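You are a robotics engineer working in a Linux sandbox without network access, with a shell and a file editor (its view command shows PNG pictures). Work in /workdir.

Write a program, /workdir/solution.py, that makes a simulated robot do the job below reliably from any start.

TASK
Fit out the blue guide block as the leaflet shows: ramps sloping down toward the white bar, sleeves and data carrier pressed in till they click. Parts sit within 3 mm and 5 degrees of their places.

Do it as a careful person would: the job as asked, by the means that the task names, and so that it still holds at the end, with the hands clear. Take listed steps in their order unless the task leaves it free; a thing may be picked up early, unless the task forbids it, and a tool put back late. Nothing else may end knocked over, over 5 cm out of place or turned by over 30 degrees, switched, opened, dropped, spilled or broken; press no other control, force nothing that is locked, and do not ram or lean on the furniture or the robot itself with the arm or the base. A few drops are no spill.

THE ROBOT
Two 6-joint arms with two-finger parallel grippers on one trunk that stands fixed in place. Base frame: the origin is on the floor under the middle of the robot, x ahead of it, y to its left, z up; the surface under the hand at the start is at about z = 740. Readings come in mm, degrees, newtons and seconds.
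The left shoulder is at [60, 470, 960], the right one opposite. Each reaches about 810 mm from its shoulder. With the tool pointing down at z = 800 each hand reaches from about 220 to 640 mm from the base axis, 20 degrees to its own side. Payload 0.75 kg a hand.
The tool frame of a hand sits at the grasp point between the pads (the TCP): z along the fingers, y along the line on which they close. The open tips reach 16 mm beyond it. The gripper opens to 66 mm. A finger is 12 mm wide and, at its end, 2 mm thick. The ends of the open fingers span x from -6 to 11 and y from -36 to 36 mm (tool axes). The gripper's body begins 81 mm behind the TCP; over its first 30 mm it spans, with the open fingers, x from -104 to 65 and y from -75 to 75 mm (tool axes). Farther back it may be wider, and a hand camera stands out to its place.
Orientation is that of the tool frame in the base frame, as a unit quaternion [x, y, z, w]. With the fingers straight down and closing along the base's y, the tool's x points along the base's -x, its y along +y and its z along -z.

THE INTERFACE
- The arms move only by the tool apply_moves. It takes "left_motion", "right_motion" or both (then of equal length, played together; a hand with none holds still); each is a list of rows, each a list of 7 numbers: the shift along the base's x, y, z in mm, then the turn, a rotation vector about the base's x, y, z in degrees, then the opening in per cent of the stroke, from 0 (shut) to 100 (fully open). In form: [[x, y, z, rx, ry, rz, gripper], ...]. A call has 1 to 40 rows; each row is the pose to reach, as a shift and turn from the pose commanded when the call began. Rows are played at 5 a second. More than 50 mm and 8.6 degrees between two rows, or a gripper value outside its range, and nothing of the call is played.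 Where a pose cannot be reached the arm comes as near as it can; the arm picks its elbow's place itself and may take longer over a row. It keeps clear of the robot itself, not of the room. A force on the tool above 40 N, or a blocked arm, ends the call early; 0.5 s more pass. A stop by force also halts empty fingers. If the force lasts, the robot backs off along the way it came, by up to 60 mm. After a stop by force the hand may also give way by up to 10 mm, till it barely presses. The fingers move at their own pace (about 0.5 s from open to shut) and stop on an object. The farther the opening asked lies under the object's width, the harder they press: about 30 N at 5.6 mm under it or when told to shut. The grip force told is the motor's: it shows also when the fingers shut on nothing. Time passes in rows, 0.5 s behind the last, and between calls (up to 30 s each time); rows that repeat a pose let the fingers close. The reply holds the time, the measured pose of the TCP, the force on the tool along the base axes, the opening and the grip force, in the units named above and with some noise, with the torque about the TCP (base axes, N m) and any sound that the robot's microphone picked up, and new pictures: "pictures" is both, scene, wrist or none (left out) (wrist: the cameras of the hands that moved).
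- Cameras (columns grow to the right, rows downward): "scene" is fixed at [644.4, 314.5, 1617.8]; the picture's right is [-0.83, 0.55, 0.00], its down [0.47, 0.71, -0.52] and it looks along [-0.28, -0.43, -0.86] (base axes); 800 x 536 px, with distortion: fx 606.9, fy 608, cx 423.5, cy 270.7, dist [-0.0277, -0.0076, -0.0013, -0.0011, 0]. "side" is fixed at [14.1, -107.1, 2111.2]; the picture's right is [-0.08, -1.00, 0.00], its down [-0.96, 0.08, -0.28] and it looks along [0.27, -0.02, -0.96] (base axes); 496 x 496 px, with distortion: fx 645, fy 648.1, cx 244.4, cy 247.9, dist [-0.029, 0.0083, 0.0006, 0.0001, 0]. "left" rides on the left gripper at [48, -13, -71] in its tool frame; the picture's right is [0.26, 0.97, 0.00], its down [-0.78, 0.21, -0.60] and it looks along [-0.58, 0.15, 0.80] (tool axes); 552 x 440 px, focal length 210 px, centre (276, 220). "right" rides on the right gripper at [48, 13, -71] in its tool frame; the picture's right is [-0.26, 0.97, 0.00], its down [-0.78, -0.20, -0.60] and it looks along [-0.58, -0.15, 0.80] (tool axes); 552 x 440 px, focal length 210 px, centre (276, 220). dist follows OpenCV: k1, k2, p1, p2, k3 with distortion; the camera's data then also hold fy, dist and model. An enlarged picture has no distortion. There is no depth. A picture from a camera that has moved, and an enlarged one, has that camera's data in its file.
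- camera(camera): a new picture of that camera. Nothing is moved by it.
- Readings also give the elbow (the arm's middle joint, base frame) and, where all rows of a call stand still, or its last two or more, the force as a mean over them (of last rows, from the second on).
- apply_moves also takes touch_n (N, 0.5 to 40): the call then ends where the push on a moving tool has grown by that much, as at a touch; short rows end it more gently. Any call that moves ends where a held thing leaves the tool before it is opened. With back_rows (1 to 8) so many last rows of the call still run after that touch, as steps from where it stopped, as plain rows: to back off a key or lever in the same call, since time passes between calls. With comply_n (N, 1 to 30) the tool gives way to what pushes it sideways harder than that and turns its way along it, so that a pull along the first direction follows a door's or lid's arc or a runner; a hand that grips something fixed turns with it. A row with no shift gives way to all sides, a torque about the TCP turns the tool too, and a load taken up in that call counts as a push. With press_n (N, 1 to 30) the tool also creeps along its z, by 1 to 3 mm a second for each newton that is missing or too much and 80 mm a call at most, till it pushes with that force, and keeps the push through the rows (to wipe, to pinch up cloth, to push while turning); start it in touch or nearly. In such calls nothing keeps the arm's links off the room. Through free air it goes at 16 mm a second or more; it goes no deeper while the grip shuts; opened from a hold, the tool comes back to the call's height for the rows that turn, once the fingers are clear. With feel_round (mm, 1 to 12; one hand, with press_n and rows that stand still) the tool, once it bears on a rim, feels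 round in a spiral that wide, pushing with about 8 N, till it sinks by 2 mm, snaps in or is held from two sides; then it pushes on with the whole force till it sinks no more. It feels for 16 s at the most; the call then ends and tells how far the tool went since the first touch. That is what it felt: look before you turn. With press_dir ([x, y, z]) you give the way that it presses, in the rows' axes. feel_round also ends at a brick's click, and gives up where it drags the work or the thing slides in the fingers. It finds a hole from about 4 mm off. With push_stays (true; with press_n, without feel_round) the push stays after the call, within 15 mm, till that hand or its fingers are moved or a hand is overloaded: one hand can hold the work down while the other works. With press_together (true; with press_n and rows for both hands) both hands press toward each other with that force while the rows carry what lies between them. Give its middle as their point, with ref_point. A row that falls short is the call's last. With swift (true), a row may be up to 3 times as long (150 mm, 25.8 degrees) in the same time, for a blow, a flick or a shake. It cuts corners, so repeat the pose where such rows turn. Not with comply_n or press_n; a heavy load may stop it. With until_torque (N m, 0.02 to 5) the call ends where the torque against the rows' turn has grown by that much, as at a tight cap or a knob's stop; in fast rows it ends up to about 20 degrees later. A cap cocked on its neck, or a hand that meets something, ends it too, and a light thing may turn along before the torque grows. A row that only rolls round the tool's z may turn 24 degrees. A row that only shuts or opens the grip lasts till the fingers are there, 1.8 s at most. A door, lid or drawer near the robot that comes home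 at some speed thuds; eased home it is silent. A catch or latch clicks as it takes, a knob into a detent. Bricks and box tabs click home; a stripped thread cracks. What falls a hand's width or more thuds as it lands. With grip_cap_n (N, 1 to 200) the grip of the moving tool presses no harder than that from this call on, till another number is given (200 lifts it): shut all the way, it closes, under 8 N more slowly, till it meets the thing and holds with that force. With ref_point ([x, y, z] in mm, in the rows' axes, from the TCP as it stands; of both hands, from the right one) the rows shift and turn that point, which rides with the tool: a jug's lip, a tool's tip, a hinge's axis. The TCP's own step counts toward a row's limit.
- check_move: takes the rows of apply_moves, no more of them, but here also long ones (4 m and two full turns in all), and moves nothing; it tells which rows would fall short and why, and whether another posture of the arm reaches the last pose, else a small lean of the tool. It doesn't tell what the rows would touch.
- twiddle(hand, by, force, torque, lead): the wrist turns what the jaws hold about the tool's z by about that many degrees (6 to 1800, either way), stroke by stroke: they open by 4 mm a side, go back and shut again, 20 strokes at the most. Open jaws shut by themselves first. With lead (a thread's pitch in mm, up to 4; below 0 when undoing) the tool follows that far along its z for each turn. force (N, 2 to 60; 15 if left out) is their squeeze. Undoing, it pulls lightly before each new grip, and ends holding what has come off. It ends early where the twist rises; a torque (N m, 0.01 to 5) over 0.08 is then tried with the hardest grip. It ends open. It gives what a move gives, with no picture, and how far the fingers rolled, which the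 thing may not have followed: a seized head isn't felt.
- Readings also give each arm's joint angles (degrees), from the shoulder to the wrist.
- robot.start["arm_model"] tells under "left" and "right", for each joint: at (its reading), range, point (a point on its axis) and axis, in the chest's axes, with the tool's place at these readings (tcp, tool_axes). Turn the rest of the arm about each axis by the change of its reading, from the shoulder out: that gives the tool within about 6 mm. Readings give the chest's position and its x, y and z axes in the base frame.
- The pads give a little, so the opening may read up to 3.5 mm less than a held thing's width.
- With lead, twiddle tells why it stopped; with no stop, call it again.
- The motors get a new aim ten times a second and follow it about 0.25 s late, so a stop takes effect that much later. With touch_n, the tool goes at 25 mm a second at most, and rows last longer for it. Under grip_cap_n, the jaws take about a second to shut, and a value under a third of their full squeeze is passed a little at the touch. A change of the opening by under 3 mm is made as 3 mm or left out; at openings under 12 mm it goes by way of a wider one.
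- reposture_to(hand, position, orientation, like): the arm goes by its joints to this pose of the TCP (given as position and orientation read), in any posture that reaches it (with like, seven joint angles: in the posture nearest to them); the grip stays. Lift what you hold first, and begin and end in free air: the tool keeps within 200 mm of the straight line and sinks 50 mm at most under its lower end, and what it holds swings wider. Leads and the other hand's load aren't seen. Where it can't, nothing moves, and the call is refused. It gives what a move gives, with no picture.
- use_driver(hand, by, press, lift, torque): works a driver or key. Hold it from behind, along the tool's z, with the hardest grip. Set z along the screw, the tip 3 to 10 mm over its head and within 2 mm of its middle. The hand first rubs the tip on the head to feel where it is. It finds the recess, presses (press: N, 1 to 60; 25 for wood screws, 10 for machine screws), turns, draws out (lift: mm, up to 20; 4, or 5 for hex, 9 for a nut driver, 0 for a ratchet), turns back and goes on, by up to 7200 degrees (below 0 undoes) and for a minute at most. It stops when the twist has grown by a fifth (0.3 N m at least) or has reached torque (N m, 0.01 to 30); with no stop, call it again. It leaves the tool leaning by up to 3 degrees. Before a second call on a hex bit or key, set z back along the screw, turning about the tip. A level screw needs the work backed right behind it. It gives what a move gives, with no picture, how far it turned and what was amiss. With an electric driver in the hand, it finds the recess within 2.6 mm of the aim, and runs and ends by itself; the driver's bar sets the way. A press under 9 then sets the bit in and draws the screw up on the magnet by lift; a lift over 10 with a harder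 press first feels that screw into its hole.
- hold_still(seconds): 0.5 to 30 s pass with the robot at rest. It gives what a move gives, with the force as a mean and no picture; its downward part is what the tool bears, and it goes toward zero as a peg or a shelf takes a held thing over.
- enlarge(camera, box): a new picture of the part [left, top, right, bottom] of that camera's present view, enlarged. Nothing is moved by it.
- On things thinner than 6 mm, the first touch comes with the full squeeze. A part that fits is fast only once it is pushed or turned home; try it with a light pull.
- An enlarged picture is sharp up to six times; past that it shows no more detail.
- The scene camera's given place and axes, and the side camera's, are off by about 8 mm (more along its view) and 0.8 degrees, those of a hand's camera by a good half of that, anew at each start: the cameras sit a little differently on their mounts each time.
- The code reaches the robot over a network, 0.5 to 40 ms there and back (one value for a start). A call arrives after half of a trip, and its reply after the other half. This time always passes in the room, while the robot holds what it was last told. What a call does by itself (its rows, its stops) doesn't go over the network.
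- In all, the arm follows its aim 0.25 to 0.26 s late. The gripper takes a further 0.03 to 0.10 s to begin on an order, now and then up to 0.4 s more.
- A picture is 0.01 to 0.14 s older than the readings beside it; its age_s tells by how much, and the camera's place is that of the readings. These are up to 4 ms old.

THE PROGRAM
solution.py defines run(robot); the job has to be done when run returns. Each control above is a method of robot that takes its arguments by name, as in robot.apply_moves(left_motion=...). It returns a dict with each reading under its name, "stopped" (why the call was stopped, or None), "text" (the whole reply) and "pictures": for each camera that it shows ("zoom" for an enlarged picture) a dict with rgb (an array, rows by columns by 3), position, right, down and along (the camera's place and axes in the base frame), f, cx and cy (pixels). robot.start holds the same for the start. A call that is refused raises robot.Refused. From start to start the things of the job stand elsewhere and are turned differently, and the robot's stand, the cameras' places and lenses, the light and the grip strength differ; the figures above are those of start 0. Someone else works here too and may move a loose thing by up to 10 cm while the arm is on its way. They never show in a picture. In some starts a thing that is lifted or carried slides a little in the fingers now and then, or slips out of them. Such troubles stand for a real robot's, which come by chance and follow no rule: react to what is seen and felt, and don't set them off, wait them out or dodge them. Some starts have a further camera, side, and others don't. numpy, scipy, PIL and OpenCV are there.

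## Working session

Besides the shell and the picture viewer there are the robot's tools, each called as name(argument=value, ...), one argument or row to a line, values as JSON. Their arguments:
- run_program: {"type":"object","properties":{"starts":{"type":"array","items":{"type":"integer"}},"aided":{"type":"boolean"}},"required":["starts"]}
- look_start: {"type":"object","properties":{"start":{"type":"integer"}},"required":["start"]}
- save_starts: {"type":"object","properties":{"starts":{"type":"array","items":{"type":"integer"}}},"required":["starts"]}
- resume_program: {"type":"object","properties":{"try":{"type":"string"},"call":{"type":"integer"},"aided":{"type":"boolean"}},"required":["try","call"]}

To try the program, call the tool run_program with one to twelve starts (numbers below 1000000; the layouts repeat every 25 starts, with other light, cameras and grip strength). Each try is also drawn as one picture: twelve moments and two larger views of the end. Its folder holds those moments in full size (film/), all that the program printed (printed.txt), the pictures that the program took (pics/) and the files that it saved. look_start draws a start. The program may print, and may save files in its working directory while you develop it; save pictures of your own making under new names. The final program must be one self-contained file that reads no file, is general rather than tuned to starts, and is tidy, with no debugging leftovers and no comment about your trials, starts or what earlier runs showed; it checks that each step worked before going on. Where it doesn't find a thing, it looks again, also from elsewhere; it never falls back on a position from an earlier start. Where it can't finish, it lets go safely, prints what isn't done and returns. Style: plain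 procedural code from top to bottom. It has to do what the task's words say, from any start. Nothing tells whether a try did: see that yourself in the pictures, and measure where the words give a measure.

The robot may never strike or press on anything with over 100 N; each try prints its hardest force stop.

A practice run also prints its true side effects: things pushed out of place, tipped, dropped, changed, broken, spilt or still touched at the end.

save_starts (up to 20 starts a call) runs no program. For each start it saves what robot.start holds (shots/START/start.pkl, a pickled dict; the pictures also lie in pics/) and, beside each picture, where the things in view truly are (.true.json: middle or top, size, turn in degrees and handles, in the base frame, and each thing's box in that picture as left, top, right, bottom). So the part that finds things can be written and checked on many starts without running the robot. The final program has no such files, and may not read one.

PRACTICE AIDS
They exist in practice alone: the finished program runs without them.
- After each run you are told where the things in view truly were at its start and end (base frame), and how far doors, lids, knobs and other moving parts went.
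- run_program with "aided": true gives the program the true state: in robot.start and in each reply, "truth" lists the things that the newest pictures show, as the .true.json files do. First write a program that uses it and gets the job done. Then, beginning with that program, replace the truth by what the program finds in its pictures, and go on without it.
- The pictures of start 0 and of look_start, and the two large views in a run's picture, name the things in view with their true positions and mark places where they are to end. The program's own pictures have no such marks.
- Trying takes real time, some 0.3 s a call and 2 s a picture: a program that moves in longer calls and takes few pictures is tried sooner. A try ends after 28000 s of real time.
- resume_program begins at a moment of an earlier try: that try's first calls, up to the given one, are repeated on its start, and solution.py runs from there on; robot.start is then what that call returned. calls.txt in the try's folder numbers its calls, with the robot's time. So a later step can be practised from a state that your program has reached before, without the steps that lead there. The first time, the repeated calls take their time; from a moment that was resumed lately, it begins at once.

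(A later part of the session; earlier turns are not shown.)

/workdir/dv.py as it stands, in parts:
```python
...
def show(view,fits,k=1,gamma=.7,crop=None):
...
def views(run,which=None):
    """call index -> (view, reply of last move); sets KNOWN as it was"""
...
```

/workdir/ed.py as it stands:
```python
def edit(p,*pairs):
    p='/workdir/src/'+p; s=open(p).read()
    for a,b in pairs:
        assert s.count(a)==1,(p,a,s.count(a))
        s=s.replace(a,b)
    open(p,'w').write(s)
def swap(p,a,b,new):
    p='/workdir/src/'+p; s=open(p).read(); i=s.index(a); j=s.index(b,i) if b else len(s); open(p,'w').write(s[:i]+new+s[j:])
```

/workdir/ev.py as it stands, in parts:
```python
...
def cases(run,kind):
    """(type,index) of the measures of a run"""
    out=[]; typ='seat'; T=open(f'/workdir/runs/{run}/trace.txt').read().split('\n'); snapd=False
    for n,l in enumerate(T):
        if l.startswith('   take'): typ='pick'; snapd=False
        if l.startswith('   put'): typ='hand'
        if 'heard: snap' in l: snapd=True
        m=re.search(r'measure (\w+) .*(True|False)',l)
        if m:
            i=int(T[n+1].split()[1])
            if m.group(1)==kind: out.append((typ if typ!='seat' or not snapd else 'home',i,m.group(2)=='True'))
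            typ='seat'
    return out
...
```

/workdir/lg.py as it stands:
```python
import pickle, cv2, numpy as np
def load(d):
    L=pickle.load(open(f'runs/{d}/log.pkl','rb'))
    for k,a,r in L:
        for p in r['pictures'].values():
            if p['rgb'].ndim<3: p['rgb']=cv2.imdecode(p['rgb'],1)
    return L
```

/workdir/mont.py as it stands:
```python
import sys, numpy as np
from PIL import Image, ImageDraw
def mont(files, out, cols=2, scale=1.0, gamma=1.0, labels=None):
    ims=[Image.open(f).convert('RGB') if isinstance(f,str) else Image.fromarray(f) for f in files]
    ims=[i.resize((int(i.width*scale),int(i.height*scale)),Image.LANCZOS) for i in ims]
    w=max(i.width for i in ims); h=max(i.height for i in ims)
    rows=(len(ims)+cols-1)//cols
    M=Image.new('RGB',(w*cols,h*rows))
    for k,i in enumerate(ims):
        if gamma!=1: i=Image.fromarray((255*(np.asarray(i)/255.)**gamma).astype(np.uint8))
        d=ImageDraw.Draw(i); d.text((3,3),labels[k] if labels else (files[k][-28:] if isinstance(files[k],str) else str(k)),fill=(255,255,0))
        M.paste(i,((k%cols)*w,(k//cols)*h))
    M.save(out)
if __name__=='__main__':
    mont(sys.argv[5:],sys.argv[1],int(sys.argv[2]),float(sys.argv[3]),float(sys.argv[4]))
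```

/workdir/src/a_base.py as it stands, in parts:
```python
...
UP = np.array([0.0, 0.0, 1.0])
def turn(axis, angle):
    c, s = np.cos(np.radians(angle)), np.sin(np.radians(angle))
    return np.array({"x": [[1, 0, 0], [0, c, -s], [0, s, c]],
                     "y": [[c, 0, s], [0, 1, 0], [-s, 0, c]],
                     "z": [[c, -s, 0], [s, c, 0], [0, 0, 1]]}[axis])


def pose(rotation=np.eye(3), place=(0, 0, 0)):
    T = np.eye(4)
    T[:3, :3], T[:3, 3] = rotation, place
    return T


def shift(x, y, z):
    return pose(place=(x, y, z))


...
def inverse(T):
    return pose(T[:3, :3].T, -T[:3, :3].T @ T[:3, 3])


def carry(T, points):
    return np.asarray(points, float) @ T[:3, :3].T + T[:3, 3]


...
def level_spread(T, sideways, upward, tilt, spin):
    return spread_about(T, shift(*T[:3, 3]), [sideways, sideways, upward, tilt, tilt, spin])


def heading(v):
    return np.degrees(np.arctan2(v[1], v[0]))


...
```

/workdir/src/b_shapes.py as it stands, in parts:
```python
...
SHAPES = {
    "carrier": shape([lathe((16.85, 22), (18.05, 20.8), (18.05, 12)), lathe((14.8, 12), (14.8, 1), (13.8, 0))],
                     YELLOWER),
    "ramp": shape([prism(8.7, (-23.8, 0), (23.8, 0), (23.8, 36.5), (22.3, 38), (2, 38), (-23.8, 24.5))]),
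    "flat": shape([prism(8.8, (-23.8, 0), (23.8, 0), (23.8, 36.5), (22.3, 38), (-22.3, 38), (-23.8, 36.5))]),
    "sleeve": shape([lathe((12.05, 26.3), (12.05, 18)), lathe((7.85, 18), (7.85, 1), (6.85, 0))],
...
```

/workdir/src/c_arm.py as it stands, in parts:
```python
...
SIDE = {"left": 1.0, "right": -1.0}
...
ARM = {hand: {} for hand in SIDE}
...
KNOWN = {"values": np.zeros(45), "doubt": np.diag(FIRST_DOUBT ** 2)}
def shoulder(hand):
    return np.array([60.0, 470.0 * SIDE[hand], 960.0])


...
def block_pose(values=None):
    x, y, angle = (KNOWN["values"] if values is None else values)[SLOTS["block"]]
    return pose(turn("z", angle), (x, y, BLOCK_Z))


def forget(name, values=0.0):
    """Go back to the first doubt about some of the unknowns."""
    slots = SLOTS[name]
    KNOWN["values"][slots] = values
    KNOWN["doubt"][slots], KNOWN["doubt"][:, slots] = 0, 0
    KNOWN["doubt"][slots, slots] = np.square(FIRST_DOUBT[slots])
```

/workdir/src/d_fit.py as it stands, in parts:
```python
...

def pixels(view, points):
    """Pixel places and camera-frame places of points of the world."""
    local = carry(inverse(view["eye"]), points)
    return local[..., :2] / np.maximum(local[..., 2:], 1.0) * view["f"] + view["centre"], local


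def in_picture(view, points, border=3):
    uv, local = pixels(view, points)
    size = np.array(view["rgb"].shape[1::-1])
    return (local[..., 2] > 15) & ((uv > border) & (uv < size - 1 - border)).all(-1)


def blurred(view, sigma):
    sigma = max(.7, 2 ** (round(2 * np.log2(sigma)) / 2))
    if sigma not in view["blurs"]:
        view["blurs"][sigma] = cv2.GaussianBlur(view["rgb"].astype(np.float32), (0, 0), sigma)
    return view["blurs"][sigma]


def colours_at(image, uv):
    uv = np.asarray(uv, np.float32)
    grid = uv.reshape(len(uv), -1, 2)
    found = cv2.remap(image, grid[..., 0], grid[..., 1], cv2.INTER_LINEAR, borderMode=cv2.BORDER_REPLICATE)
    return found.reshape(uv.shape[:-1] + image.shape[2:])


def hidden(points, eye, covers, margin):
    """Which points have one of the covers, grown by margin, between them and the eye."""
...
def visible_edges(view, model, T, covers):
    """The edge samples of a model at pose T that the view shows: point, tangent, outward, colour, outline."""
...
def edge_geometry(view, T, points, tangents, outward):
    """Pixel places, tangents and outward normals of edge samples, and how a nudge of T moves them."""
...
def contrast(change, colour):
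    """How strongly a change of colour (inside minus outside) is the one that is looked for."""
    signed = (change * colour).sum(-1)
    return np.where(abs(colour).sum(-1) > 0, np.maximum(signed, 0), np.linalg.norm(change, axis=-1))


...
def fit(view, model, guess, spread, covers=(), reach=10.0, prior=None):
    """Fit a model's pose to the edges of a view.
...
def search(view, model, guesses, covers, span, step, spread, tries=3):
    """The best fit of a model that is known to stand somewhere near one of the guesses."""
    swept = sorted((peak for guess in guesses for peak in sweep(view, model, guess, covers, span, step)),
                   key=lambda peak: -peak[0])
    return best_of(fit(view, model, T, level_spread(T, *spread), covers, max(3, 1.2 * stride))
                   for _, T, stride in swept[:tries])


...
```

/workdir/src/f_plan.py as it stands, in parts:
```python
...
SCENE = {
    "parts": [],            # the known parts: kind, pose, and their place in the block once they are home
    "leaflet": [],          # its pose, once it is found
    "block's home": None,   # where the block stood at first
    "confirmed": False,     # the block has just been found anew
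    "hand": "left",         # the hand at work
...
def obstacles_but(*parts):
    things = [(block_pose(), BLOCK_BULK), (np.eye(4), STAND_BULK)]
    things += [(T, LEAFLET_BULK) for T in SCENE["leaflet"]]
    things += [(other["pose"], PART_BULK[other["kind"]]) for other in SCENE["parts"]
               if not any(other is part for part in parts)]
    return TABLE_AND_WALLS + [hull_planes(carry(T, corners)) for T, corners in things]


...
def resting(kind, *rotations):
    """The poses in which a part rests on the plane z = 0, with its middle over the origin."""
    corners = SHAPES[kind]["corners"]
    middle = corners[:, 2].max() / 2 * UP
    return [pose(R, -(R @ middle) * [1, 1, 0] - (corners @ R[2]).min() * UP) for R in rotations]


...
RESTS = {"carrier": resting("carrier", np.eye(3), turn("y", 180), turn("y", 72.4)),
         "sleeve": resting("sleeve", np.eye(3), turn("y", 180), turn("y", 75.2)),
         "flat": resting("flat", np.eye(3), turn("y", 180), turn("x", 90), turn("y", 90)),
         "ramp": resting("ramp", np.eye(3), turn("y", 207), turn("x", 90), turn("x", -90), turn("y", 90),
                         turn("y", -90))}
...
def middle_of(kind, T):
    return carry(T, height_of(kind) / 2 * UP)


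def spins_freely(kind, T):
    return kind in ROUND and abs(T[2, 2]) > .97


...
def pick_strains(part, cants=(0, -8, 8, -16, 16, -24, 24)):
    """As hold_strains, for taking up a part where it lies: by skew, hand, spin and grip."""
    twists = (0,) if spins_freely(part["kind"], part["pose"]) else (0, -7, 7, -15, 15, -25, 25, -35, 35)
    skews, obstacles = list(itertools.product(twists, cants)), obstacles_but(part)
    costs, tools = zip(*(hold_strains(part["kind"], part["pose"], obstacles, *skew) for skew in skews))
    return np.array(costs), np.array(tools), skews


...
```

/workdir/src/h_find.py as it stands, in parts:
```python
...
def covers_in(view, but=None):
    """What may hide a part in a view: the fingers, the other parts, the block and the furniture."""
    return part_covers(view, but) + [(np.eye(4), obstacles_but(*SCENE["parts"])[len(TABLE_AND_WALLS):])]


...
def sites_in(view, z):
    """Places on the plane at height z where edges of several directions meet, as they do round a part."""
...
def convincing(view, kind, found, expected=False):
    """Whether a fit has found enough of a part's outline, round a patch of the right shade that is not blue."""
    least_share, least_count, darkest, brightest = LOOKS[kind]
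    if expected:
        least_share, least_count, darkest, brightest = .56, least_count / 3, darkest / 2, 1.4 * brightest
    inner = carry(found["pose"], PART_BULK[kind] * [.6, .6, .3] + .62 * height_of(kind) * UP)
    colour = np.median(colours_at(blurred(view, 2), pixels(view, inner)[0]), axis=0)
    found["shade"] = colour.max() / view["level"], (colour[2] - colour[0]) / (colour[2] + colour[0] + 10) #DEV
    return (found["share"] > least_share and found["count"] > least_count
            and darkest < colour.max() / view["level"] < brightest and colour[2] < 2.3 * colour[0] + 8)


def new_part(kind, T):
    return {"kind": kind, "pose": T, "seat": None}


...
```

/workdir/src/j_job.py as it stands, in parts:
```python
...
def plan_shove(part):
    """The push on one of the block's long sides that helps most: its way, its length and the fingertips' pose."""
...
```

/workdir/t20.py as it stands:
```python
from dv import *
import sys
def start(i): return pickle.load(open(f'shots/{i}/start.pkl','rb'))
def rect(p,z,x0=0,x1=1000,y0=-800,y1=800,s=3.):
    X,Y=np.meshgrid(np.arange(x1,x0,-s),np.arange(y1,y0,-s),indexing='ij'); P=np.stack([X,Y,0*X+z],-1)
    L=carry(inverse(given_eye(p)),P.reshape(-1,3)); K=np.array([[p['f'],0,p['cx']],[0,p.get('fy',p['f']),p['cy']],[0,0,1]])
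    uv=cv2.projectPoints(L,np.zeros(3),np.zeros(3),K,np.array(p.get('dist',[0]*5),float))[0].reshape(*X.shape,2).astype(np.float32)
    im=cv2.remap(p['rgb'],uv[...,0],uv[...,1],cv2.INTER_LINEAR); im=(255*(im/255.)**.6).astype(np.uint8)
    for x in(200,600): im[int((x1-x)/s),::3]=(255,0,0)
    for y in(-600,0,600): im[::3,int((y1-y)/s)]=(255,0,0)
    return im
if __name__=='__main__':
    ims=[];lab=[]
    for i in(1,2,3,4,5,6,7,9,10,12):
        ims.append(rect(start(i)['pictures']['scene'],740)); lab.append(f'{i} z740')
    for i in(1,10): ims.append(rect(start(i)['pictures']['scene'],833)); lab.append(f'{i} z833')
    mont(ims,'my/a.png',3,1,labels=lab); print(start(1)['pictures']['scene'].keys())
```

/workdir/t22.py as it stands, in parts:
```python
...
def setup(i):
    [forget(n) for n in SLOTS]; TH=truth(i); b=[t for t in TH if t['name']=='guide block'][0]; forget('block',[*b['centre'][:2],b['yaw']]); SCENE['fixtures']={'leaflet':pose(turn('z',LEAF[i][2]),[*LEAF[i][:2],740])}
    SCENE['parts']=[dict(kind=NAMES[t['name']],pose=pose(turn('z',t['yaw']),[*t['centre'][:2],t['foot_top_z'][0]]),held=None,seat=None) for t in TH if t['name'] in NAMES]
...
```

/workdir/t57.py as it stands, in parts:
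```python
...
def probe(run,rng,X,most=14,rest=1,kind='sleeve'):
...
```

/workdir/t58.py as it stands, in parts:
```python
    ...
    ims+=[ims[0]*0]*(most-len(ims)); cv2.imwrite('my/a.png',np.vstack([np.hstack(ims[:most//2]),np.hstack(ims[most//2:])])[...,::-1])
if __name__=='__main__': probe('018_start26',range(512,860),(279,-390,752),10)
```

```bash
cd /workdir; grep -E "found|take|STEP|Setback|measure|room|slide" runs/022_start17/trace.txt | sed 's/  */ /g; s/\[ /[/g; s/the sleeve is not where it was/NW/' | awk '/^ @/{printf " @%s",$2; next} {printf "\n%s",$0}' | sed -E 's/([0-9]+)\.[0-9]{1,2}( |\])/\1\2/g' | grep -v Setback | cut -c1-100 | head -70
```

```text
 found scene sleeve [483 -307 752] [-0 -0 0] 81 0 94 @182
 found scene sleeve [383 35 841] [-0 -0 0] -6 0 118 @189
STEP sleeve (160, -68) 190
 take left 7 0 [370 34 838 ] tilt 2 cam 0 24 (0, 0) [-51 44 60 0 74 -50]
 measure sleeve [-4 -3 -2 -0 -0 0. ] 0 62 [1. 0] False
 measure sleeve [-0 0 -5 5 -5 -0] 0 25 [0 0] False
 found left sleeve [514 -127 837] [-0 0 -1. ] -180 0 71 @346
 take right 7 0 [483. -320 749] tilt 2 cam 0 24 (0, 0) [22 37 93 0 49 -58]
 measure sleeve [0 -1 -2 0 0 -0] 0 88 [0 -0] True
 measure sleeve [0 -0 -0 0 -0 0] 0 85 [0 0] True
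 take right 4 1 [444 -191 832] tilt 30 cam 0 24 (0, 0) [46 50 56 -19 95 -40]
 measure sleeve [0 -1 1 0 0 -0] 0 167 [0 0] True
 measure sleeve [-0 -0 0 0 0 0. ] 0 133 [0 0] True
 measure sleeve [0. 0 1 -0 0 -0] 0 143 [1 0. ] True
STEP sleeve (160, 68) 401
 take right 30 16 [514 -127 851 ] tilt 57 cam 0 15 (0, 24) [18 51 67 63 72 97]
 room 1 0 12 0 93
 slide left 12 3 15 [-58 51 54 1 60 2]
 take right 21 7 [514 -127 851 ] tilt 54 cam 0 15 (0, -8) [19 43 80 67 58 60 ]
 measure sleeve [-3 6 -2 -1 -5 -0] 0 36 [1 -0] False
 measure sleeve [-0 0 -2 -2 -1 -0] 0 38 [0 0] False
 found scene sleeve [397 18 834] [-0 0 0 ] 11 0 106 @464
 take left 7 0 [384 16 830] tilt 3 cam 0 24 (0, 0) [-53 51 49 4 80 121 ]
 measure sleeve [1 4 1 1 0 -0] 0 58 [1 0 ] False
 measure sleeve [-0 -0 -4 -3 1. 0. ] 0 35 [0 0 ] False
 found scene sleeve [397 18 835] [-0 0 0] 11 0 103 @674
 take left 7 0 [385 16 831] tilt 3 cam 0 24 (0, 0) [-53 51 49 4 80 121]
 measure sleeve [1 -4 2 -1 -0 0 ] 0 57 [1 0 ] False
 measure sleeve [0 -0 -3 0 0 0. ] 0 31 [0 0] False
 found left sleeve [681 239 749] [-0 0 0] 110 0 75 @768
 take left 12 7 [684 226 747] tilt 45 cam 0 24 (15, 0) [-9 62 56 -51 44 -92]
 measure sleeve [-1 -3 -2 -0 -0 0] 0 24 [1 -0] False
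 measure sleeve [0 -0 -3 0 0 0. ] 0 30 [0 0] False
 found scene sleeve [397 14 835] [-0 0 0] 10 0 104 @977
 take left 7 0 [385 13 831] tilt 3 cam 0 24 (0, 0) [-54 51 48 4 80 121]
 measure sleeve [-0 -1 2 -1 3 -0 ] 0 63 [1 0] False
 measure sleeve [0 -0 -2 0 0 0. ] 0 31 [0 0] False
 found scene sleeve [397 14 835] [-0 0 0] 10 0 106 @1183
 take left 7 0 [385 13 831] tilt 3 cam 0 24 (0, 0) [-54 51 48 4 80 121]
 measure sleeve [1 -0 0 0 1 -0] 0 61 [1 0] False
 measure sleeve [0 -0 -4 -2 0 -0. ] 0 32 [0 0] False
 found side sleeve [418 16 837] [-0 -0. 0] -175 0 90 @1233
 take right 4 2 [431 18 834] tilt 40 cam 0 24 (0, 0) [65 43 73 -44 50 -89 ]
 measure sleeve [12 -6 0 2 -7 -1] 0 54 [1 0 ] False
 measure sleeve [0 -0 -3 0 2 0] 0 32 [0 0] False
 found left sleeve [526 -145 837] [0 0 -0] 180 0 72 @1417
 take right 19 4 [526 -148 850] tilt 35 cam 0 15 (0, 0) [46 50 57 -34 74 -65]
 measure sleeve [4 3 1 0 0 -1] 0 28 [1 -0] False
 measure sleeve [-0 -0 -2 0 0 0. ] 0 31 [0 0] False
 found left sleeve [532 -152 839] [0 0 -0] -180 0 73 @1579
 take right 18 4 [533 -156 852] tilt 39 cam -0 15 (7, 0) [46 45 68 -41 65 116]
 measure sleeve [4 -5 -6 6 -3 0] 0 38 [0 0] False
 measure sleeve [0 -0 -4 -1 0 0. ] 0 35 [0 0] False
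 found side sleeve [419 1 837 ] [-0 -0 0] -176 0 88 @1625
 take right 4 2 [432 2 833] tilt 39 cam 0 24 (0, 0) [64. 41 77 -43 48 -89]
 measure sleeve [-6 -2 3 7 3 -1] 0 70 [0 0] False
```

```bash
cd /workdir && export OMP_NUM_THREADS=1 && python - <<'E' | tr '\n' ';' | sed 's/  */ /g'
from t57 import *
probe('022_start17',range(40,420),(731,-224,751),10,2)
print(SCENE['leaflet'][0][:3,3],heading(SCENE['leaflet'][0][:,0]),carry(inverse(SCENE['leaflet'][0]),(731,-224,751)))
E
```

```text
; 41 scene sites 25 nearest 17.0 | 45 0.3 13 0.34 32 0 ; 51 side sites 16 nearest 14.0 | 52 0.2 6 0.62 54 0 ; 92 right sites 12 nearest 22.0 | 96 0.3 3 0.34 52 0 ; 131 right sites 12 nearest 13.0 | 134 0.3 8 0.39 67 0 ; 145 left sites 7 nearest 14.0 | 150 0.3 37 0.0 0 0 ; 153 right sites 13 nearest 31.0 | 154 0.3 13 0.36 73 0 ; 170 right sites 17 nearest 35.0 | 172 0.3 5 0.56 109 1 ; 180 scene sites 23 nearest 19.0 | 184 0.3 9 0.33 21 0 ; 216 scene sites 23 nearest 19.0 | 220 0.3 11 0.32 28 0 ; 228 side sites 16 nearest 17.0 | 229 0.2 9 0.51 46 0 ; 284 right sites 11 nearest 22.0 | 286 0.2 10 0.46 70 0 ; 326 right sites 10 nearest 12.0 | 329 0.4 10 0.41 73 0 ; 342 left sites 8 nearest 13.0 | 346 0.2 11 0.67 29 0 ; 369 right sites 9 nearest 19.0 [774.37 41.6 743.09] 1.640154218300486 [ -51.23 -264.25 5.89];
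```

View /workdir/my/a.png

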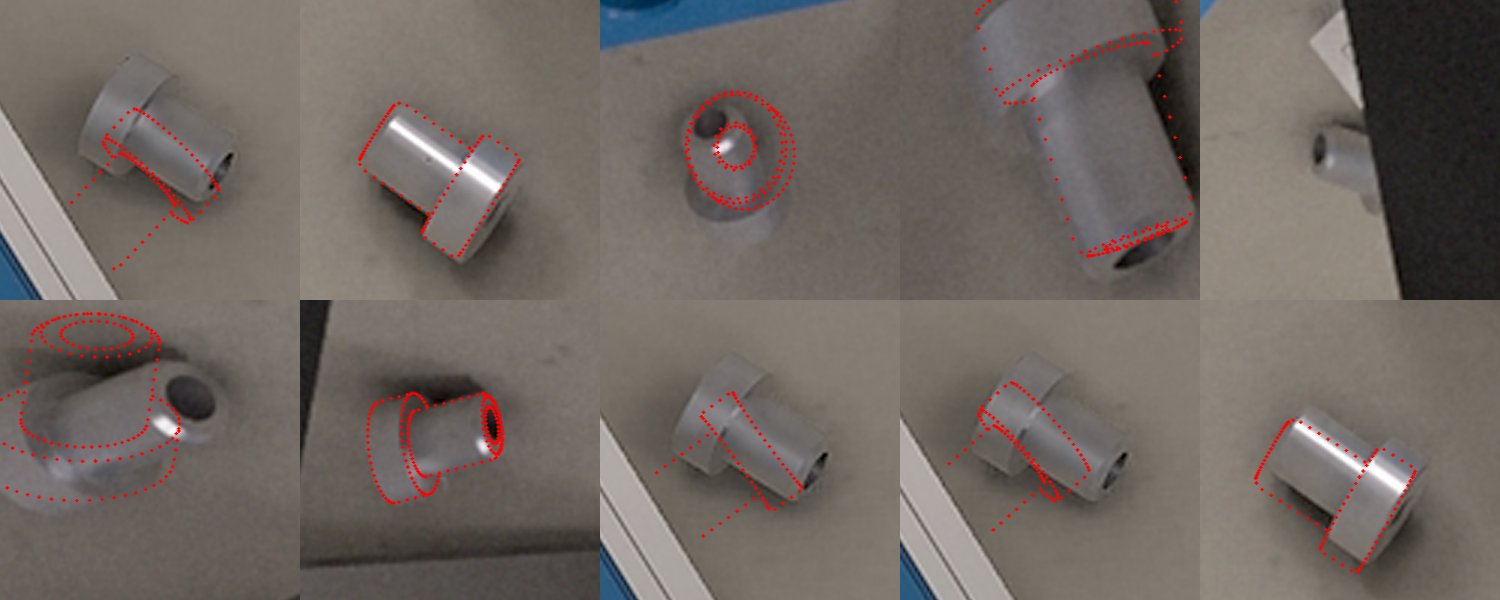

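```bash
cd /workdir && export OMP_NUM_THREADS=1 && cat > t59.py <<'E'
from dv import *
def crops(run,idx,X,half=40):
    L,V=views(run,idx); out=[]
    for i in idx:
        v=V[i]; X=np.array(X,float); d=np.linalg.norm(X-v['eye'][:3,3]); h=int(28*v['f']/d); c=pixels(v,X)[0]
        im=cv2.getRectSubPix(v['rgb'],(2*h,2*h),(float(c[0]),float(c[1]))); im=cv2.resize(im,(150,150),interpolation=cv2.INTER_AREA).astype(np.float32)
        b=cv2.GaussianBlur(im,(0,0),1.5); ch=np.log(b[...,2]+8)-np.log(b[...,0]+8); ch-=np.median(ch)
        out.append(np.vstack([255*(im/255)**.7,np.repeat(np.clip(128+ch*700,0,255)[...,None],3,2)]))
    return out
A=crops('022_start17',[45,52,96,134,154,172,286,329],(731,-224,751)); B=crops('018_start26',[520,548,556,602,668,711,755,774],(279,-390,752))
cv2.imwrite('my/a.png',np.vstack([np.hstack(A),np.hstack(B)])[...,::-1])
E
python t59.py
```

```text
[ WARN:0@12.271] global loadsave.cpp:1063 imwrite_ Unsupported depth image for selected encoder is fallbacked to CV_8U.
```

View /workdir/my/a.png

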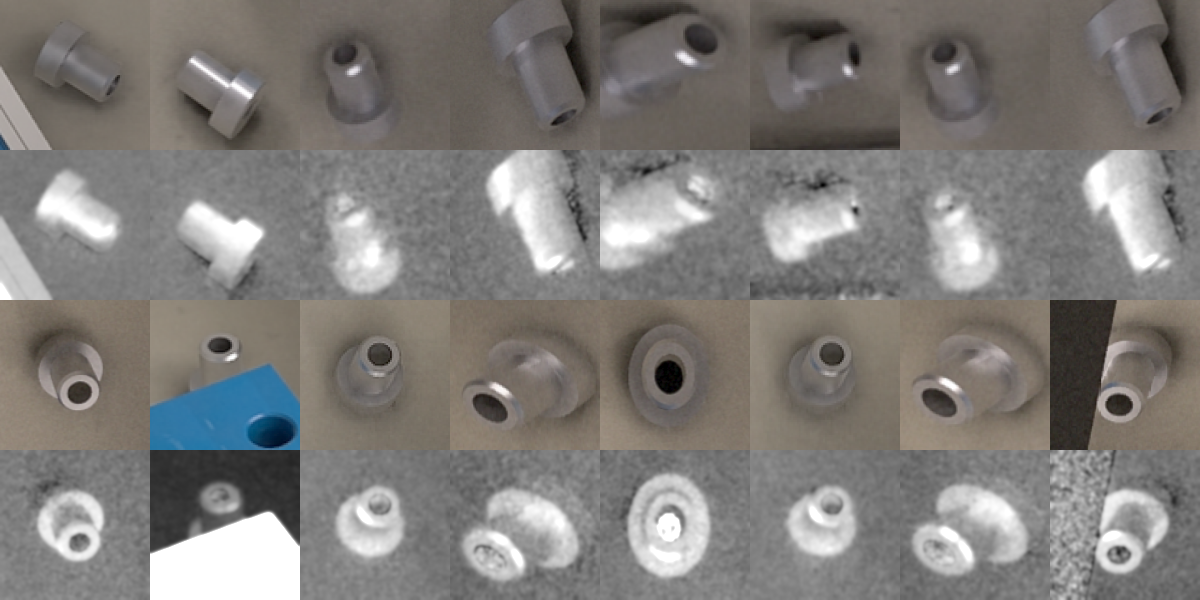

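```bash
cd /workdir && export OMP_NUM_THREADS=1 && python - <<'E'
from ed import *
edit('d_fit.py',('''def blurred(view, sigma):
    sigma = max(.7, 2 ** (round(2 * np.log2(sigma)) / 2))
    if sigma not in view["blurs"]:
        view["blurs"][sigma] = cv2.GaussianBlur(view["rgb"].astype(np.float32), (0, 0), sigma)
''','''def blurred(view, sigma):
    """A picture's red, green, blue and hue. The hue shows steel against the table, and does not show shadows."""
    sigma = max(.7, 2 ** (round(2 * np.log2(sigma)) / 2))
    if sigma not in view["blurs"]:
        rgb = view["rgb"].astype(np.float32)
        red, _, blue = cv2.split(cv2.GaussianBlur(rgb, (0, 0), HB))
        hue = HG * view["level"] * np.clip((blue - red) / (blue + red + .3 * view["level"]), -.2, .1)
        view["blurs"][sigma] = cv2.GaussianBlur(np.dstack([rgb, hue]).astype(np.float32), (0, 0), sigma)
'''),('signed = (change * colour).sum(-1)','signed = (change[..., :3] * colour).sum(-1)'),('def pixels(view','import os; HG=float(os.environ.get("HG",3)); HB=float(os.environ.get("HB",.8)) #DEV\ndef pixels(view'))
edit('h_find.py',('pixels(view, inner)[0]), axis=0)','pixels(view, inner)[0]), axis=0)[:3]'))
E
cat > t60.py <<'E'
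from dv import *
def probe(run,rng,X,rest,kind='sleeve',leaf=True):
    L,V=views(run,rng); X=np.array(X,float); R=[]; S=[]
    for i,v in V.items():
        KNOWN.update(v['known']); SCENE.update(v['scene']); SCENE['leaflet']=[]
        if not in_picture(v,X,15) or hidden(X[None],v['eye'][:3,3],covers_in(v),0)[0]: continue
        if L[i][0]=='camera':
            s=sites_in(v,740); S.append((len(s),np.linalg.norm(s[:,:2]-X[:2],axis=1).min() if len(s) else 99)); continue
        if not in_picture(v,X,70): continue
        site=np.r_[X[:2],740]; r=RESTS[kind][rest]; A,st=([0],1.5) if spins_freely(kind,r) else (range(0,360,15),3)
        f=search(v,SHAPES[kind],[pose(turn("z",a),site)@r for a in A],covers_in(v),30,st,(3,4,4,6))
        R.append((np.linalg.norm(middle_of(kind,f['pose'])-X),f['share'],f['count'],(heading(f['pose'][:,2])+180)%360-180))
    print(' '.join(f'{d:.0f}/{s*100:.0f}/{c:.0f}'+(f'/{h:.0f}' if rest==2 else '') for d,s,c,h in R)); print('  sites',np.mean([n for n,d in S]).round(1),sum(d<30 for n,d in S),len(S))
if __name__=='__main__':
    probe('022_start17',range(40,400),(731,-224,751),2); probe('018_start26',range(512,860),(279,-390,752),1)
E
for g in 0 2 3 5; do echo HG $g; HG=$g python t60.py; done
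```

```text
HG 0
9/41/41/-123 6/62/54/3 3/34/52/-178 8/39/67/-10 37/0/0/-45 13/36/73/48 5/56/109/-7 10/45/40/-118 24/39/62/-103 9/51/46/6 10/46/70/155 10/41/73/-8 11/67/29/-11
  sites 27.1 12 17
1/78/142 3/57/57 3/69/131 4/46/82 1/82/100 6/84/55 2/70/107 2/56/57 2/65/119 1/47/83 2/81/95 3/77/61 2/70/107
  sites 25.3 10 14
HG 2
9/40/44/-121 9/58/99/6 4/39/56/-178 6/62/119/2 37/0/0/-45 11/44/46/97 5/56/111/-6 10/44/39/-118 12/36/58/-94 9/51/45/6 10/45/70/155 10/41/75/-9 11/69/30/-10
  sites 27.4 12 17
1/78/144 3/58/59 3/69/132 4/46/80 1/83/103 6/84/57 2/74/114 2/57/58 2/64/118 1/48/85 2/82/95 3/77/61 2/76/116
  sites 25.4 10 14
HG 3
9/40/45/-121 6/62/54/3 10/61/121/3 6/62/118/2 30/0/0/-45 11/45/48/97 5/57/112/-6 12/44/44/-122 10/44/39/-118 9/52/46/6 10/45/69/155 7/35/55/-14 11/67/29/-10
  sites 28.4 12 17
1/79/145 2/54/56 3/71/136 4/66/131 1/85/106 6/85/58 2/78/119 2/56/57 2/66/124 2/70/136 2/82/96 3/78/62 2/80/122
  sites 25.6 10 14
HG 5
9/41/47/-123 6/60/53/3 11/64/127/2 6/64/123/2 30/0/0/-45 7/45/74/65 5/58/115/-6 10/44/43/-121 12/34/56/-92 8/51/46/6 8/58/118/2 7/48/76/-11 11/71/30/-10
  sites 29.2 13 17
1/80/147 2/64/66 3/72/141 4/71/140 1/84/107 6/84/59 2/83/126 1/76/79 2/65/127 3/72/142 2/81/96 3/78/64 2/85/130
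  sites 26.9 10 14
```

```bash
cd /workdir && export OMP_NUM_THREADS=1 && cat > t61.py <<'E'
from dv import *
L,V=views('022_start17',[45,52,96,134,154,172,286,329]); X=np.array([731,-224,751.]); ims=[]
print(middle_of('sleeve',RESTS['sleeve'][2]))
for i,v in V.items():
    KNOWN.update(v['known']); SCENE.update(v['scene']); SCENE['leaflet']=[]
    G=[pose(turn('z',a),(731,-224,740))@r for a in range(-30,31,10) for r in resting('sleeve',turn('y',75),turn('y',90))]
    f=search(v,SHAPES['sleeve'],G,covers_in(v),21,1.5,(3,4,8,6),6)
    print(i,middle_of('sleeve',f['pose']).round(),f['pose'][2,2].round(2),round(heading(f['pose'][:,2])),round(f['share'],2),round(f['count']),end='; ')
    h=int(24*v['f']/np.linalg.norm(X-v['eye'][:3,3])); k=max(1,round(150/h)); im=show(v,[f],k,.7,2*h*k); ims.append(cv2.resize(im,(300,300),interpolation=cv2.INTER_AREA))
cv2.imwrite('my/a.png',np.vstack([np.hstack(ims[:4]),np.hstack(ims[4:])])[...,::-1])
E
HG=5 python t61.py
```

```text
[ 0.34  0.   10.78]
45 [ 731. -229.  752.] 0.27 3 0.72 127; 52 [ 732. -229.  747.] 0.27 2 0.56 95; 96 [ 738. -232.  749.] 0.25 2 0.63 125; 134 [ 730. -230.  751.] 0.24 2 0.66 128; 154 [ 735. -229.  749.] 0.26 2 0.75 142; 172 [ 734. -227.  749.] 0.32 -6 0.59 117; 286 [ 737. -232.  749.] 0.27 2 0.58 118; 329 [ 731. -229.  751.] 0.24 2 0.69 133; 
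```

View /workdir/my/a.png

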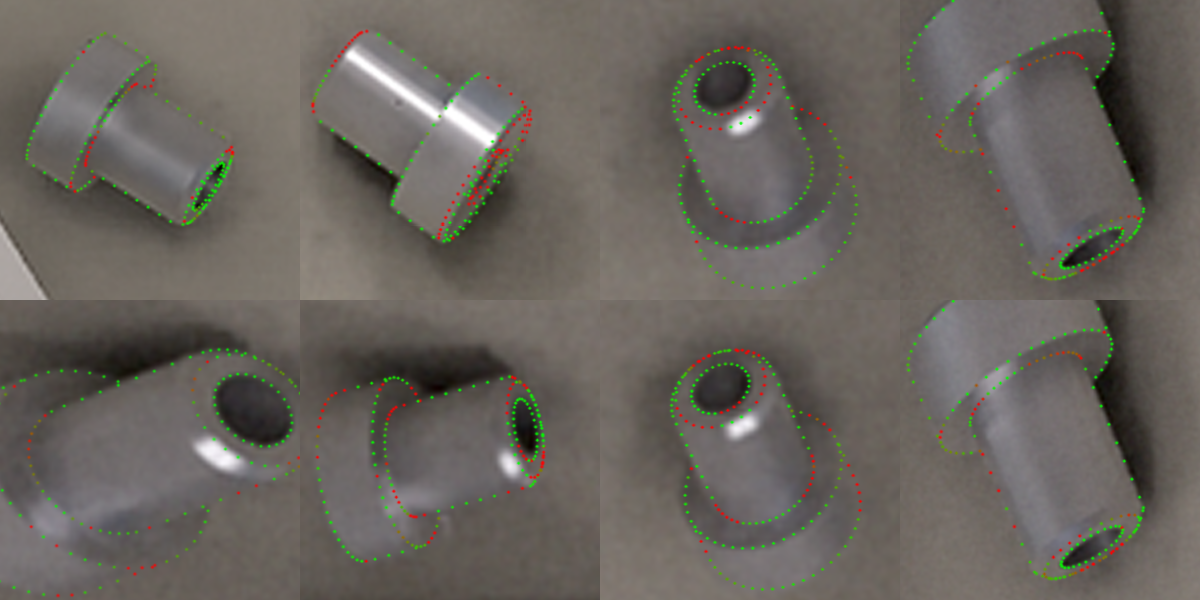

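```bash
cd /workdir && export OMP_NUM_THREADS=1 && cat > t62.py <<'E'
from dv import *
import re,sys
def hue_steps(view,kind,T,covers,d=1.3):
    model=SHAPES[kind]; points,tangents,outward,_,outline=visible_edges(view,model,T,covers)
    if len(points)<8: return np.zeros(1),np.zeros(1)
    uv,_,normal,rates=edge_geometry(view,T,points,tangents,outward); scale=np.linalg.norm(rates[:,:3],axis=1)
    outline_px=cv2.convexHull(np.float32(uv))
    P=carry(T,points); eye=view['eye'][:3,3]; out=P+.7*normal@view['eye'][:3,:2].T
    rim=~hidden(eye+(out-eye)*2,eye,[(T,model['hulls'])],0)
    if rim.sum()<4: return np.zeros(1),np.zeros(1)
    im=blurred(view,.6*np.median(scale))[...,3]; a=(d*scale[:,None]*normal)[rim]
    i,o=colours_at(im,uv[rim]-a),colours_at(im,uv[rim]+a)
    return (i-o)/view['level']/HG,(np.median(i)-o)/view['level']/HG
def found(run):
    T=open(f'runs/{run}/trace.txt').read()
    F=[(int(m[7]),m[1],m[2],np.array(m[3].split(),float),np.array(m[4].split(),float),float(m[5]),m[6]) for m in re.finditer(r'found (\w+) (\w+) \[(.*?)\] \[(.*?)\] (\S+) (\S+ \d+)\n *@ (\d+)',T)]
    L,V=views(run,[f[0] for f in F])
    for i,cam,kind,mid,row,hd,sc in F:
        if kind!='sleeve': continue
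        v=V[i]; KNOWN.update(v['known']); SCENE.update(v['scene']); top=mid[2]>800
        rest=max(RESTS[kind],key=lambda r:-abs(r[2,2]-row[2])); T0=pose(turn('z',hd-heading(rest[:,0])))@rest; T0=shift(*(mid-middle_of(kind,T0)))@T0
        f=fit(v,SHAPES[kind],T0,level_spread(T0,1,1,3,3),covers_in(v),3)
        s,s2=hue_steps(v,kind,f['pose'],covers_in(v)); s=-s if top else s
        print(f"{cam[:2]}{'T' if top else ''} z{row[2]:.1f} {f['share']*100:.0f} h{np.mean(s>.012)*100:.0f} q{np.percentile(s,25)*1000:.0f}/{np.median(s)*1000:.0f}",end=' | ')
    print()
if __name__=='__main__':
    for r in sys.argv[1:]: print(r,end=': '); found(r)
E
HG=5 python t62.py 022_start17 021_start17 $(cd runs; ls -d 017* 018* 019_start2[57] 019_start3 019_start31)
```

```text
022_start17: sc z0.2 84 h63 q8/18 | scT z0.3 65 h20 q0/0 | leT z-1.0 66 h24 q0/0 | scT z0.3 65 h44 q0/5 | scT z0.3 66 h44 q0/5 | le z0.1 74 h55 q1/20 | scT z0.3 67 h43 q0/6 | scT z0.3 67 h31 q-0/0 | siT z0.2 55 h30 q0/4 | leT z-1.0 48 h28 q-167/-93 | leT z-1.0 37 h17 q-170/-70 | siT z0.2 54 h34 q0/1 | 
021_start17: sc z1.0 75 h85 q14/40 | sc z1.0 74 h94 q20/39 | sc z1.0 64 h59 q9/20 | sc z0.2 84 h68 q4/15 | 
017_start2: sc z1.0 67 h72 q10/35 | sc z1.0 69 h69 q11/33 | sc z1.0 62 h85 q14/34 | sc z1.0 73 h82 q13/37 | 
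017_start28: sc z1.0 65 h55 q7/24 | sc z1.0 68 h63 q9/22 | sc z1.0 72 h73 q12/35 | sc z1.0 81 h74 q12/25 | 
017_start36: sc z1.0 77 h87 q23/50 | sc z1.0 77 h64 q1/32 | sc z1.0 77 h77 q14/44 | sc z1.0 73 h96 q30/42 | 
017_start37: sc z1.0 73 h79 q14/36 | sc z1.0 71 h76 q13/35 | sc z1.0 69 h78 q13/35 | sc z1.0 65 h77 q12/37 | 
017_start4: sc z1.0 70 h75 q12/35 | sc z1.0 75 h80 q13/34 | si z1.0 75 h66 q8/33 | si z1.0 69 h80 q18/30 | ri z1.0 62 h100 q47/52 | 
017_start5: sc z1.0 68 h70 q10/16 | si z1.0 64 h100 q31/39 | si z1.0 62 h91 q30/42 | si z1.0 62 h100 q33/39 | 
018_start10: sc z1.0 83 h0 q-11/-7 | sc z1.0 70 h70 q11/31 | sc z1.0 73 h83 q14/39 | sc z1.0 73 h72 q11/31 | sc z1.0 75 h69 q10/33 | riT z1.0 81 h0 q-46/-44 | 
018_start26: sc z1.0 74 h44 q-5/9 | sc z1.0 73 h56 q7/19 | sc z1.0 73 h93 q19/38 | sc z1.0 72 h90 q35/38 | ri z1.0 69 h14 q-29/-18 | sc z0.2 54 h57 q6/18 | ri z0.2 86 h95 q15/21 | ri z-1.0 77 h88 q28/41 | 
018_start7: sc z1.0 76 h90 q18/31 | sc z1.0 64 h81 q13/21 | sc z1.0 71 h83 q15/30 | sc z1.0 78 h65 q9/18 | siT z0.3 77 h23 q0/0 | si z0.2 83 h87 q15/21 | ri z0.2 84 h97 q26/36 | leT z0.3 85 h48 q-0/5 | 
018_start8: sc z1.0 68 h78 q15/36 | sc z1.0 76 h80 q19/37 | sc z1.0 66 h70 q10/33 | sc z1.0 74 h76 q16/41 | si z0.2 73 h11 q-51/-13 | si z0.2 76 h74 q12/18 | si z0.2 78 h72 q12/18 | le z0.2 86 h92 q14/16 | sc z0.2 74 h55 q8/13 | 
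019_start25: sc z1.0 79 h100 q20/28 | sc z1.0 75 h81 q14/35 | sc z1.0 71 h84 q15/41 | sc z1.0 73 h87 q16/38 | 
019_start27: sc z1.0 78 h96 q38/41 | sc z1.0 69 h78 q13/38 | sc z1.0 70 h85 q16/34 | si z1.0 77 h79 q13/35 | 
019_start3: sc z1.0 62 h56 q8/24 | sc z1.0 66 h70 q11/27 | sc z1.0 81 h66 q10/19 | si z1.0 64 h77 q14/30 | 
019_start31: sc z1.0 72 h68 q11/24 | sc z1.0 70 h72 q10/24 | sc z1.0 79 h69 q10/24 | sc z1.0 65 h71 q11/19 | 
```

```bash
cd /workdir && export OMP_NUM_THREADS=1 && head -20 t22.py; head -12 t23.py; ls shots | tr '\n' ' '
```

```text
from dv import *
import t20,sys
NAMES={'data carrier':'carrier','ramp shoe':'ramp','flat shoe':'flat','bolt sleeve':'sleeve'}
LEAF={0:(742,-202,-6),1:(699,-110,-15),2:(779,-59,6),3:(756,-157,7),4:(692,-195,-2),5:(766,-30,-11),6:(771,-148,-1),7:(782,-15,5),8:(769,-6,-7),9:(758,-16,-2),10:(719,-185,10),11:(720,-101,1),12:(729,-40,-10)}
def truth(i):
    names={}
    for f in glob.glob(f'/workdir/shots/{i}/pics/*.true.json'):
        for t in json.load(open(f))['things']: names[(t['name'],tuple(t['centre']))]=t
    return list(names.values())
def setup(i):
    [forget(n) for n in SLOTS]; TH=truth(i); b=[t for t in TH if t['name']=='guide block'][0]; forget('block',[*b['centre'][:2],b['yaw']]); SCENE['fixtures']={'leaflet':pose(turn('z',LEAF[i][2]),[*LEAF[i][:2],740])}
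    SCENE['parts']=[dict(kind=NAMES[t['name']],pose=pose(turn('z',t['yaw']),[*t['centre'][:2],t['foot_top_z'][0]]),held=None,seat=None) for t in TH if t['name'] in NAMES]
if __name__=='__main__':
  for i in map(int,sys.argv[1:]):
    setup(i); print('start',i,end=' '); legs=0
    for h in SIDE: ARM[h]['joints']=np.array([-20*SIDE[h],30,70,0,70,0])
    for kind,place in STEPS:
        part=min([p for p in SCENE['parts'] if p['kind']==kind and not p['seat']],key=lambda p:np.linalg.norm(p['pose'][:3,3]-seat_pose(kind,place)[:3,3])); out=f'{kind:8}{part["pose"][:2,3]} '; worst=0
        for leg in range(3):
            t0=time.time(); route=part['route']=plan_route(part,raised(seat_pose(kind,place),SEAT_DEPTH[kind]-RELEASE_DEPTH[kind])); h=route['hand']; worst=max(worst,route['pick']); legs+=1
from t22 import *
def top():
    im=np.full((500,600,3),255,np.uint8)
    for pl,T,c in [(BLOCK_BULK,block_pose(),(0,0,255))]+[(FIXTURE_BULK[k],T,(255,0,0)) for k,T in SCENE['fixtures'].items()]+[(PART_BULK[p['kind']],p['pose'],(0,0,0)) for p in SCENE['parts']]:
        P=carry(T,pl); uv=np.c_[300-P[:,1],800-P[:,0]].astype(np.int32); cv2.polylines(im,[cv2.convexHull(uv)],True,c,1)
    return im
0 1 10 11 12 2 3 4 5 6 7 8 9 
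```

```bash
cd /workdir && export OMP_NUM_THREADS=1 && sed -i "s/SCENE\['fixtures'\]={'leaflet':pose(turn('z',LEAF\[i\]\[2\]),\[\*LEAF\[i\]\[:2\],740\])}/SCENE['leaflet']=[pose(turn('z',LEAF[i][2]),[*LEAF[i][:2],740])]/" t22.py && sed -i "s/\[(FIXTURE_BULK\[k\],T,(255,0,0)) for k,T in SCENE\['fixtures'\].items()\]/[(LEAFLET_BULK,T,(255,0,0)) for T in SCENE['leaflet']]/" t23.py && cat > t63.py <<'E'
from t22 import *
rng=np.random.default_rng(1); R=[]
forget('block',[466,-42,-87]); SCENE['leaflet']=[pose(turn('z',1.6),(774,41,743))]; p=new_part('sleeve',pose(turn('z',2),(731,-224,740))@RESTS['sleeve'][2]); SCENE['parts']=[p]; print('case',pick_strains(p)[0].min())
for n in range(260):
    i=n%13; setup(i); SCENE["block's home"]=block_pose(); S=[p for p in SCENE['parts'] if p['kind']=='sleeve']; p=S[rng.integers(4)]; SCENE['parts']=[q for q in S if q is p or rng.random()<.5]
    for _ in range(20):
        a=rng.uniform(0,360); X=p['pose'][:3,3]+rng.uniform(50,100)*turn('z',a)[:,0]
        if min((X+10*UP)@pl[:,:3].T.copy()@np.eye(len(pl))[((X+10*UP)@pl[:,:3].T+pl[:,3]).argmax()]+pl[((X+10*UP)@pl[:,:3].T+pl[:,3]).argmax(),3] for pl in obstacles_but(p)[1:])>22: break
    p['pose']=pose(turn('z',a+rng.normal(0,40)),X)@RESTS['sleeve'][2]; c=pick_strains(p)[0].min()
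    sh=None
    if c>8:
        p['route']={'pick':c}; 
        for h in SIDE: ARM[h]['joints']=np.array([-20*SIDE[h],30,70,0,70,0])
        sh=plan_shove(p) if not np.isfinite(c) else None
    B=carry(inverse(block_pose()),X); R.append((c,sh is not None))
    if not np.isfinite(c) and sh is None: print(i,X[:2].round(),'r',round(np.linalg.norm((X-shoulder('right'))[:2])),'rel',round((heading(p['pose'][:,2])-heading(X-shoulder('right'))+90)%180-90),'blk',(abs(B[:2])-[196,86]).round(),'leaf',carry(inverse(SCENE['leaflet'][0]),X)[:2].round())
R=np.array(R); print(len(R),'<8',(R[:,0]<8).sum(),'finite',np.isfinite(R[:,0]).sum(),'shove',R[:,1].sum())
E
timeout 560 python t63.py
```

```text
case 8.450691855209225
   room -1 0 12 5.4 93
   room -1 0 20 3.8 93
   room -1 0 28 3.1 93
8 [649.  58.] r 791 rel -3 blk [-110.  189.] leaf [-127.   49.]
7 [ 666. -208.] r 660 rel 83 blk [-48. 141.] leaf [-133. -182.]
   room -1 0 12 3.3 93
   room -1 0 20 1.9 93
9 [ 774. -362.] r 722 rel 67 blk [189. 161.] leaf [  28. -346.]
9 [ 806. -261.] r 774 rel -23 blk [103. 224.] leaf [  56. -243.]
   room 1 0 12 5.7 93
   room 1 0 20 2.7 93
   room 1 0 28 1.9 93
   room 1 0 36 1.7 93
   room 1 0 36 1.3 93
260 <8 242 finite 252 shove 4.0
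```

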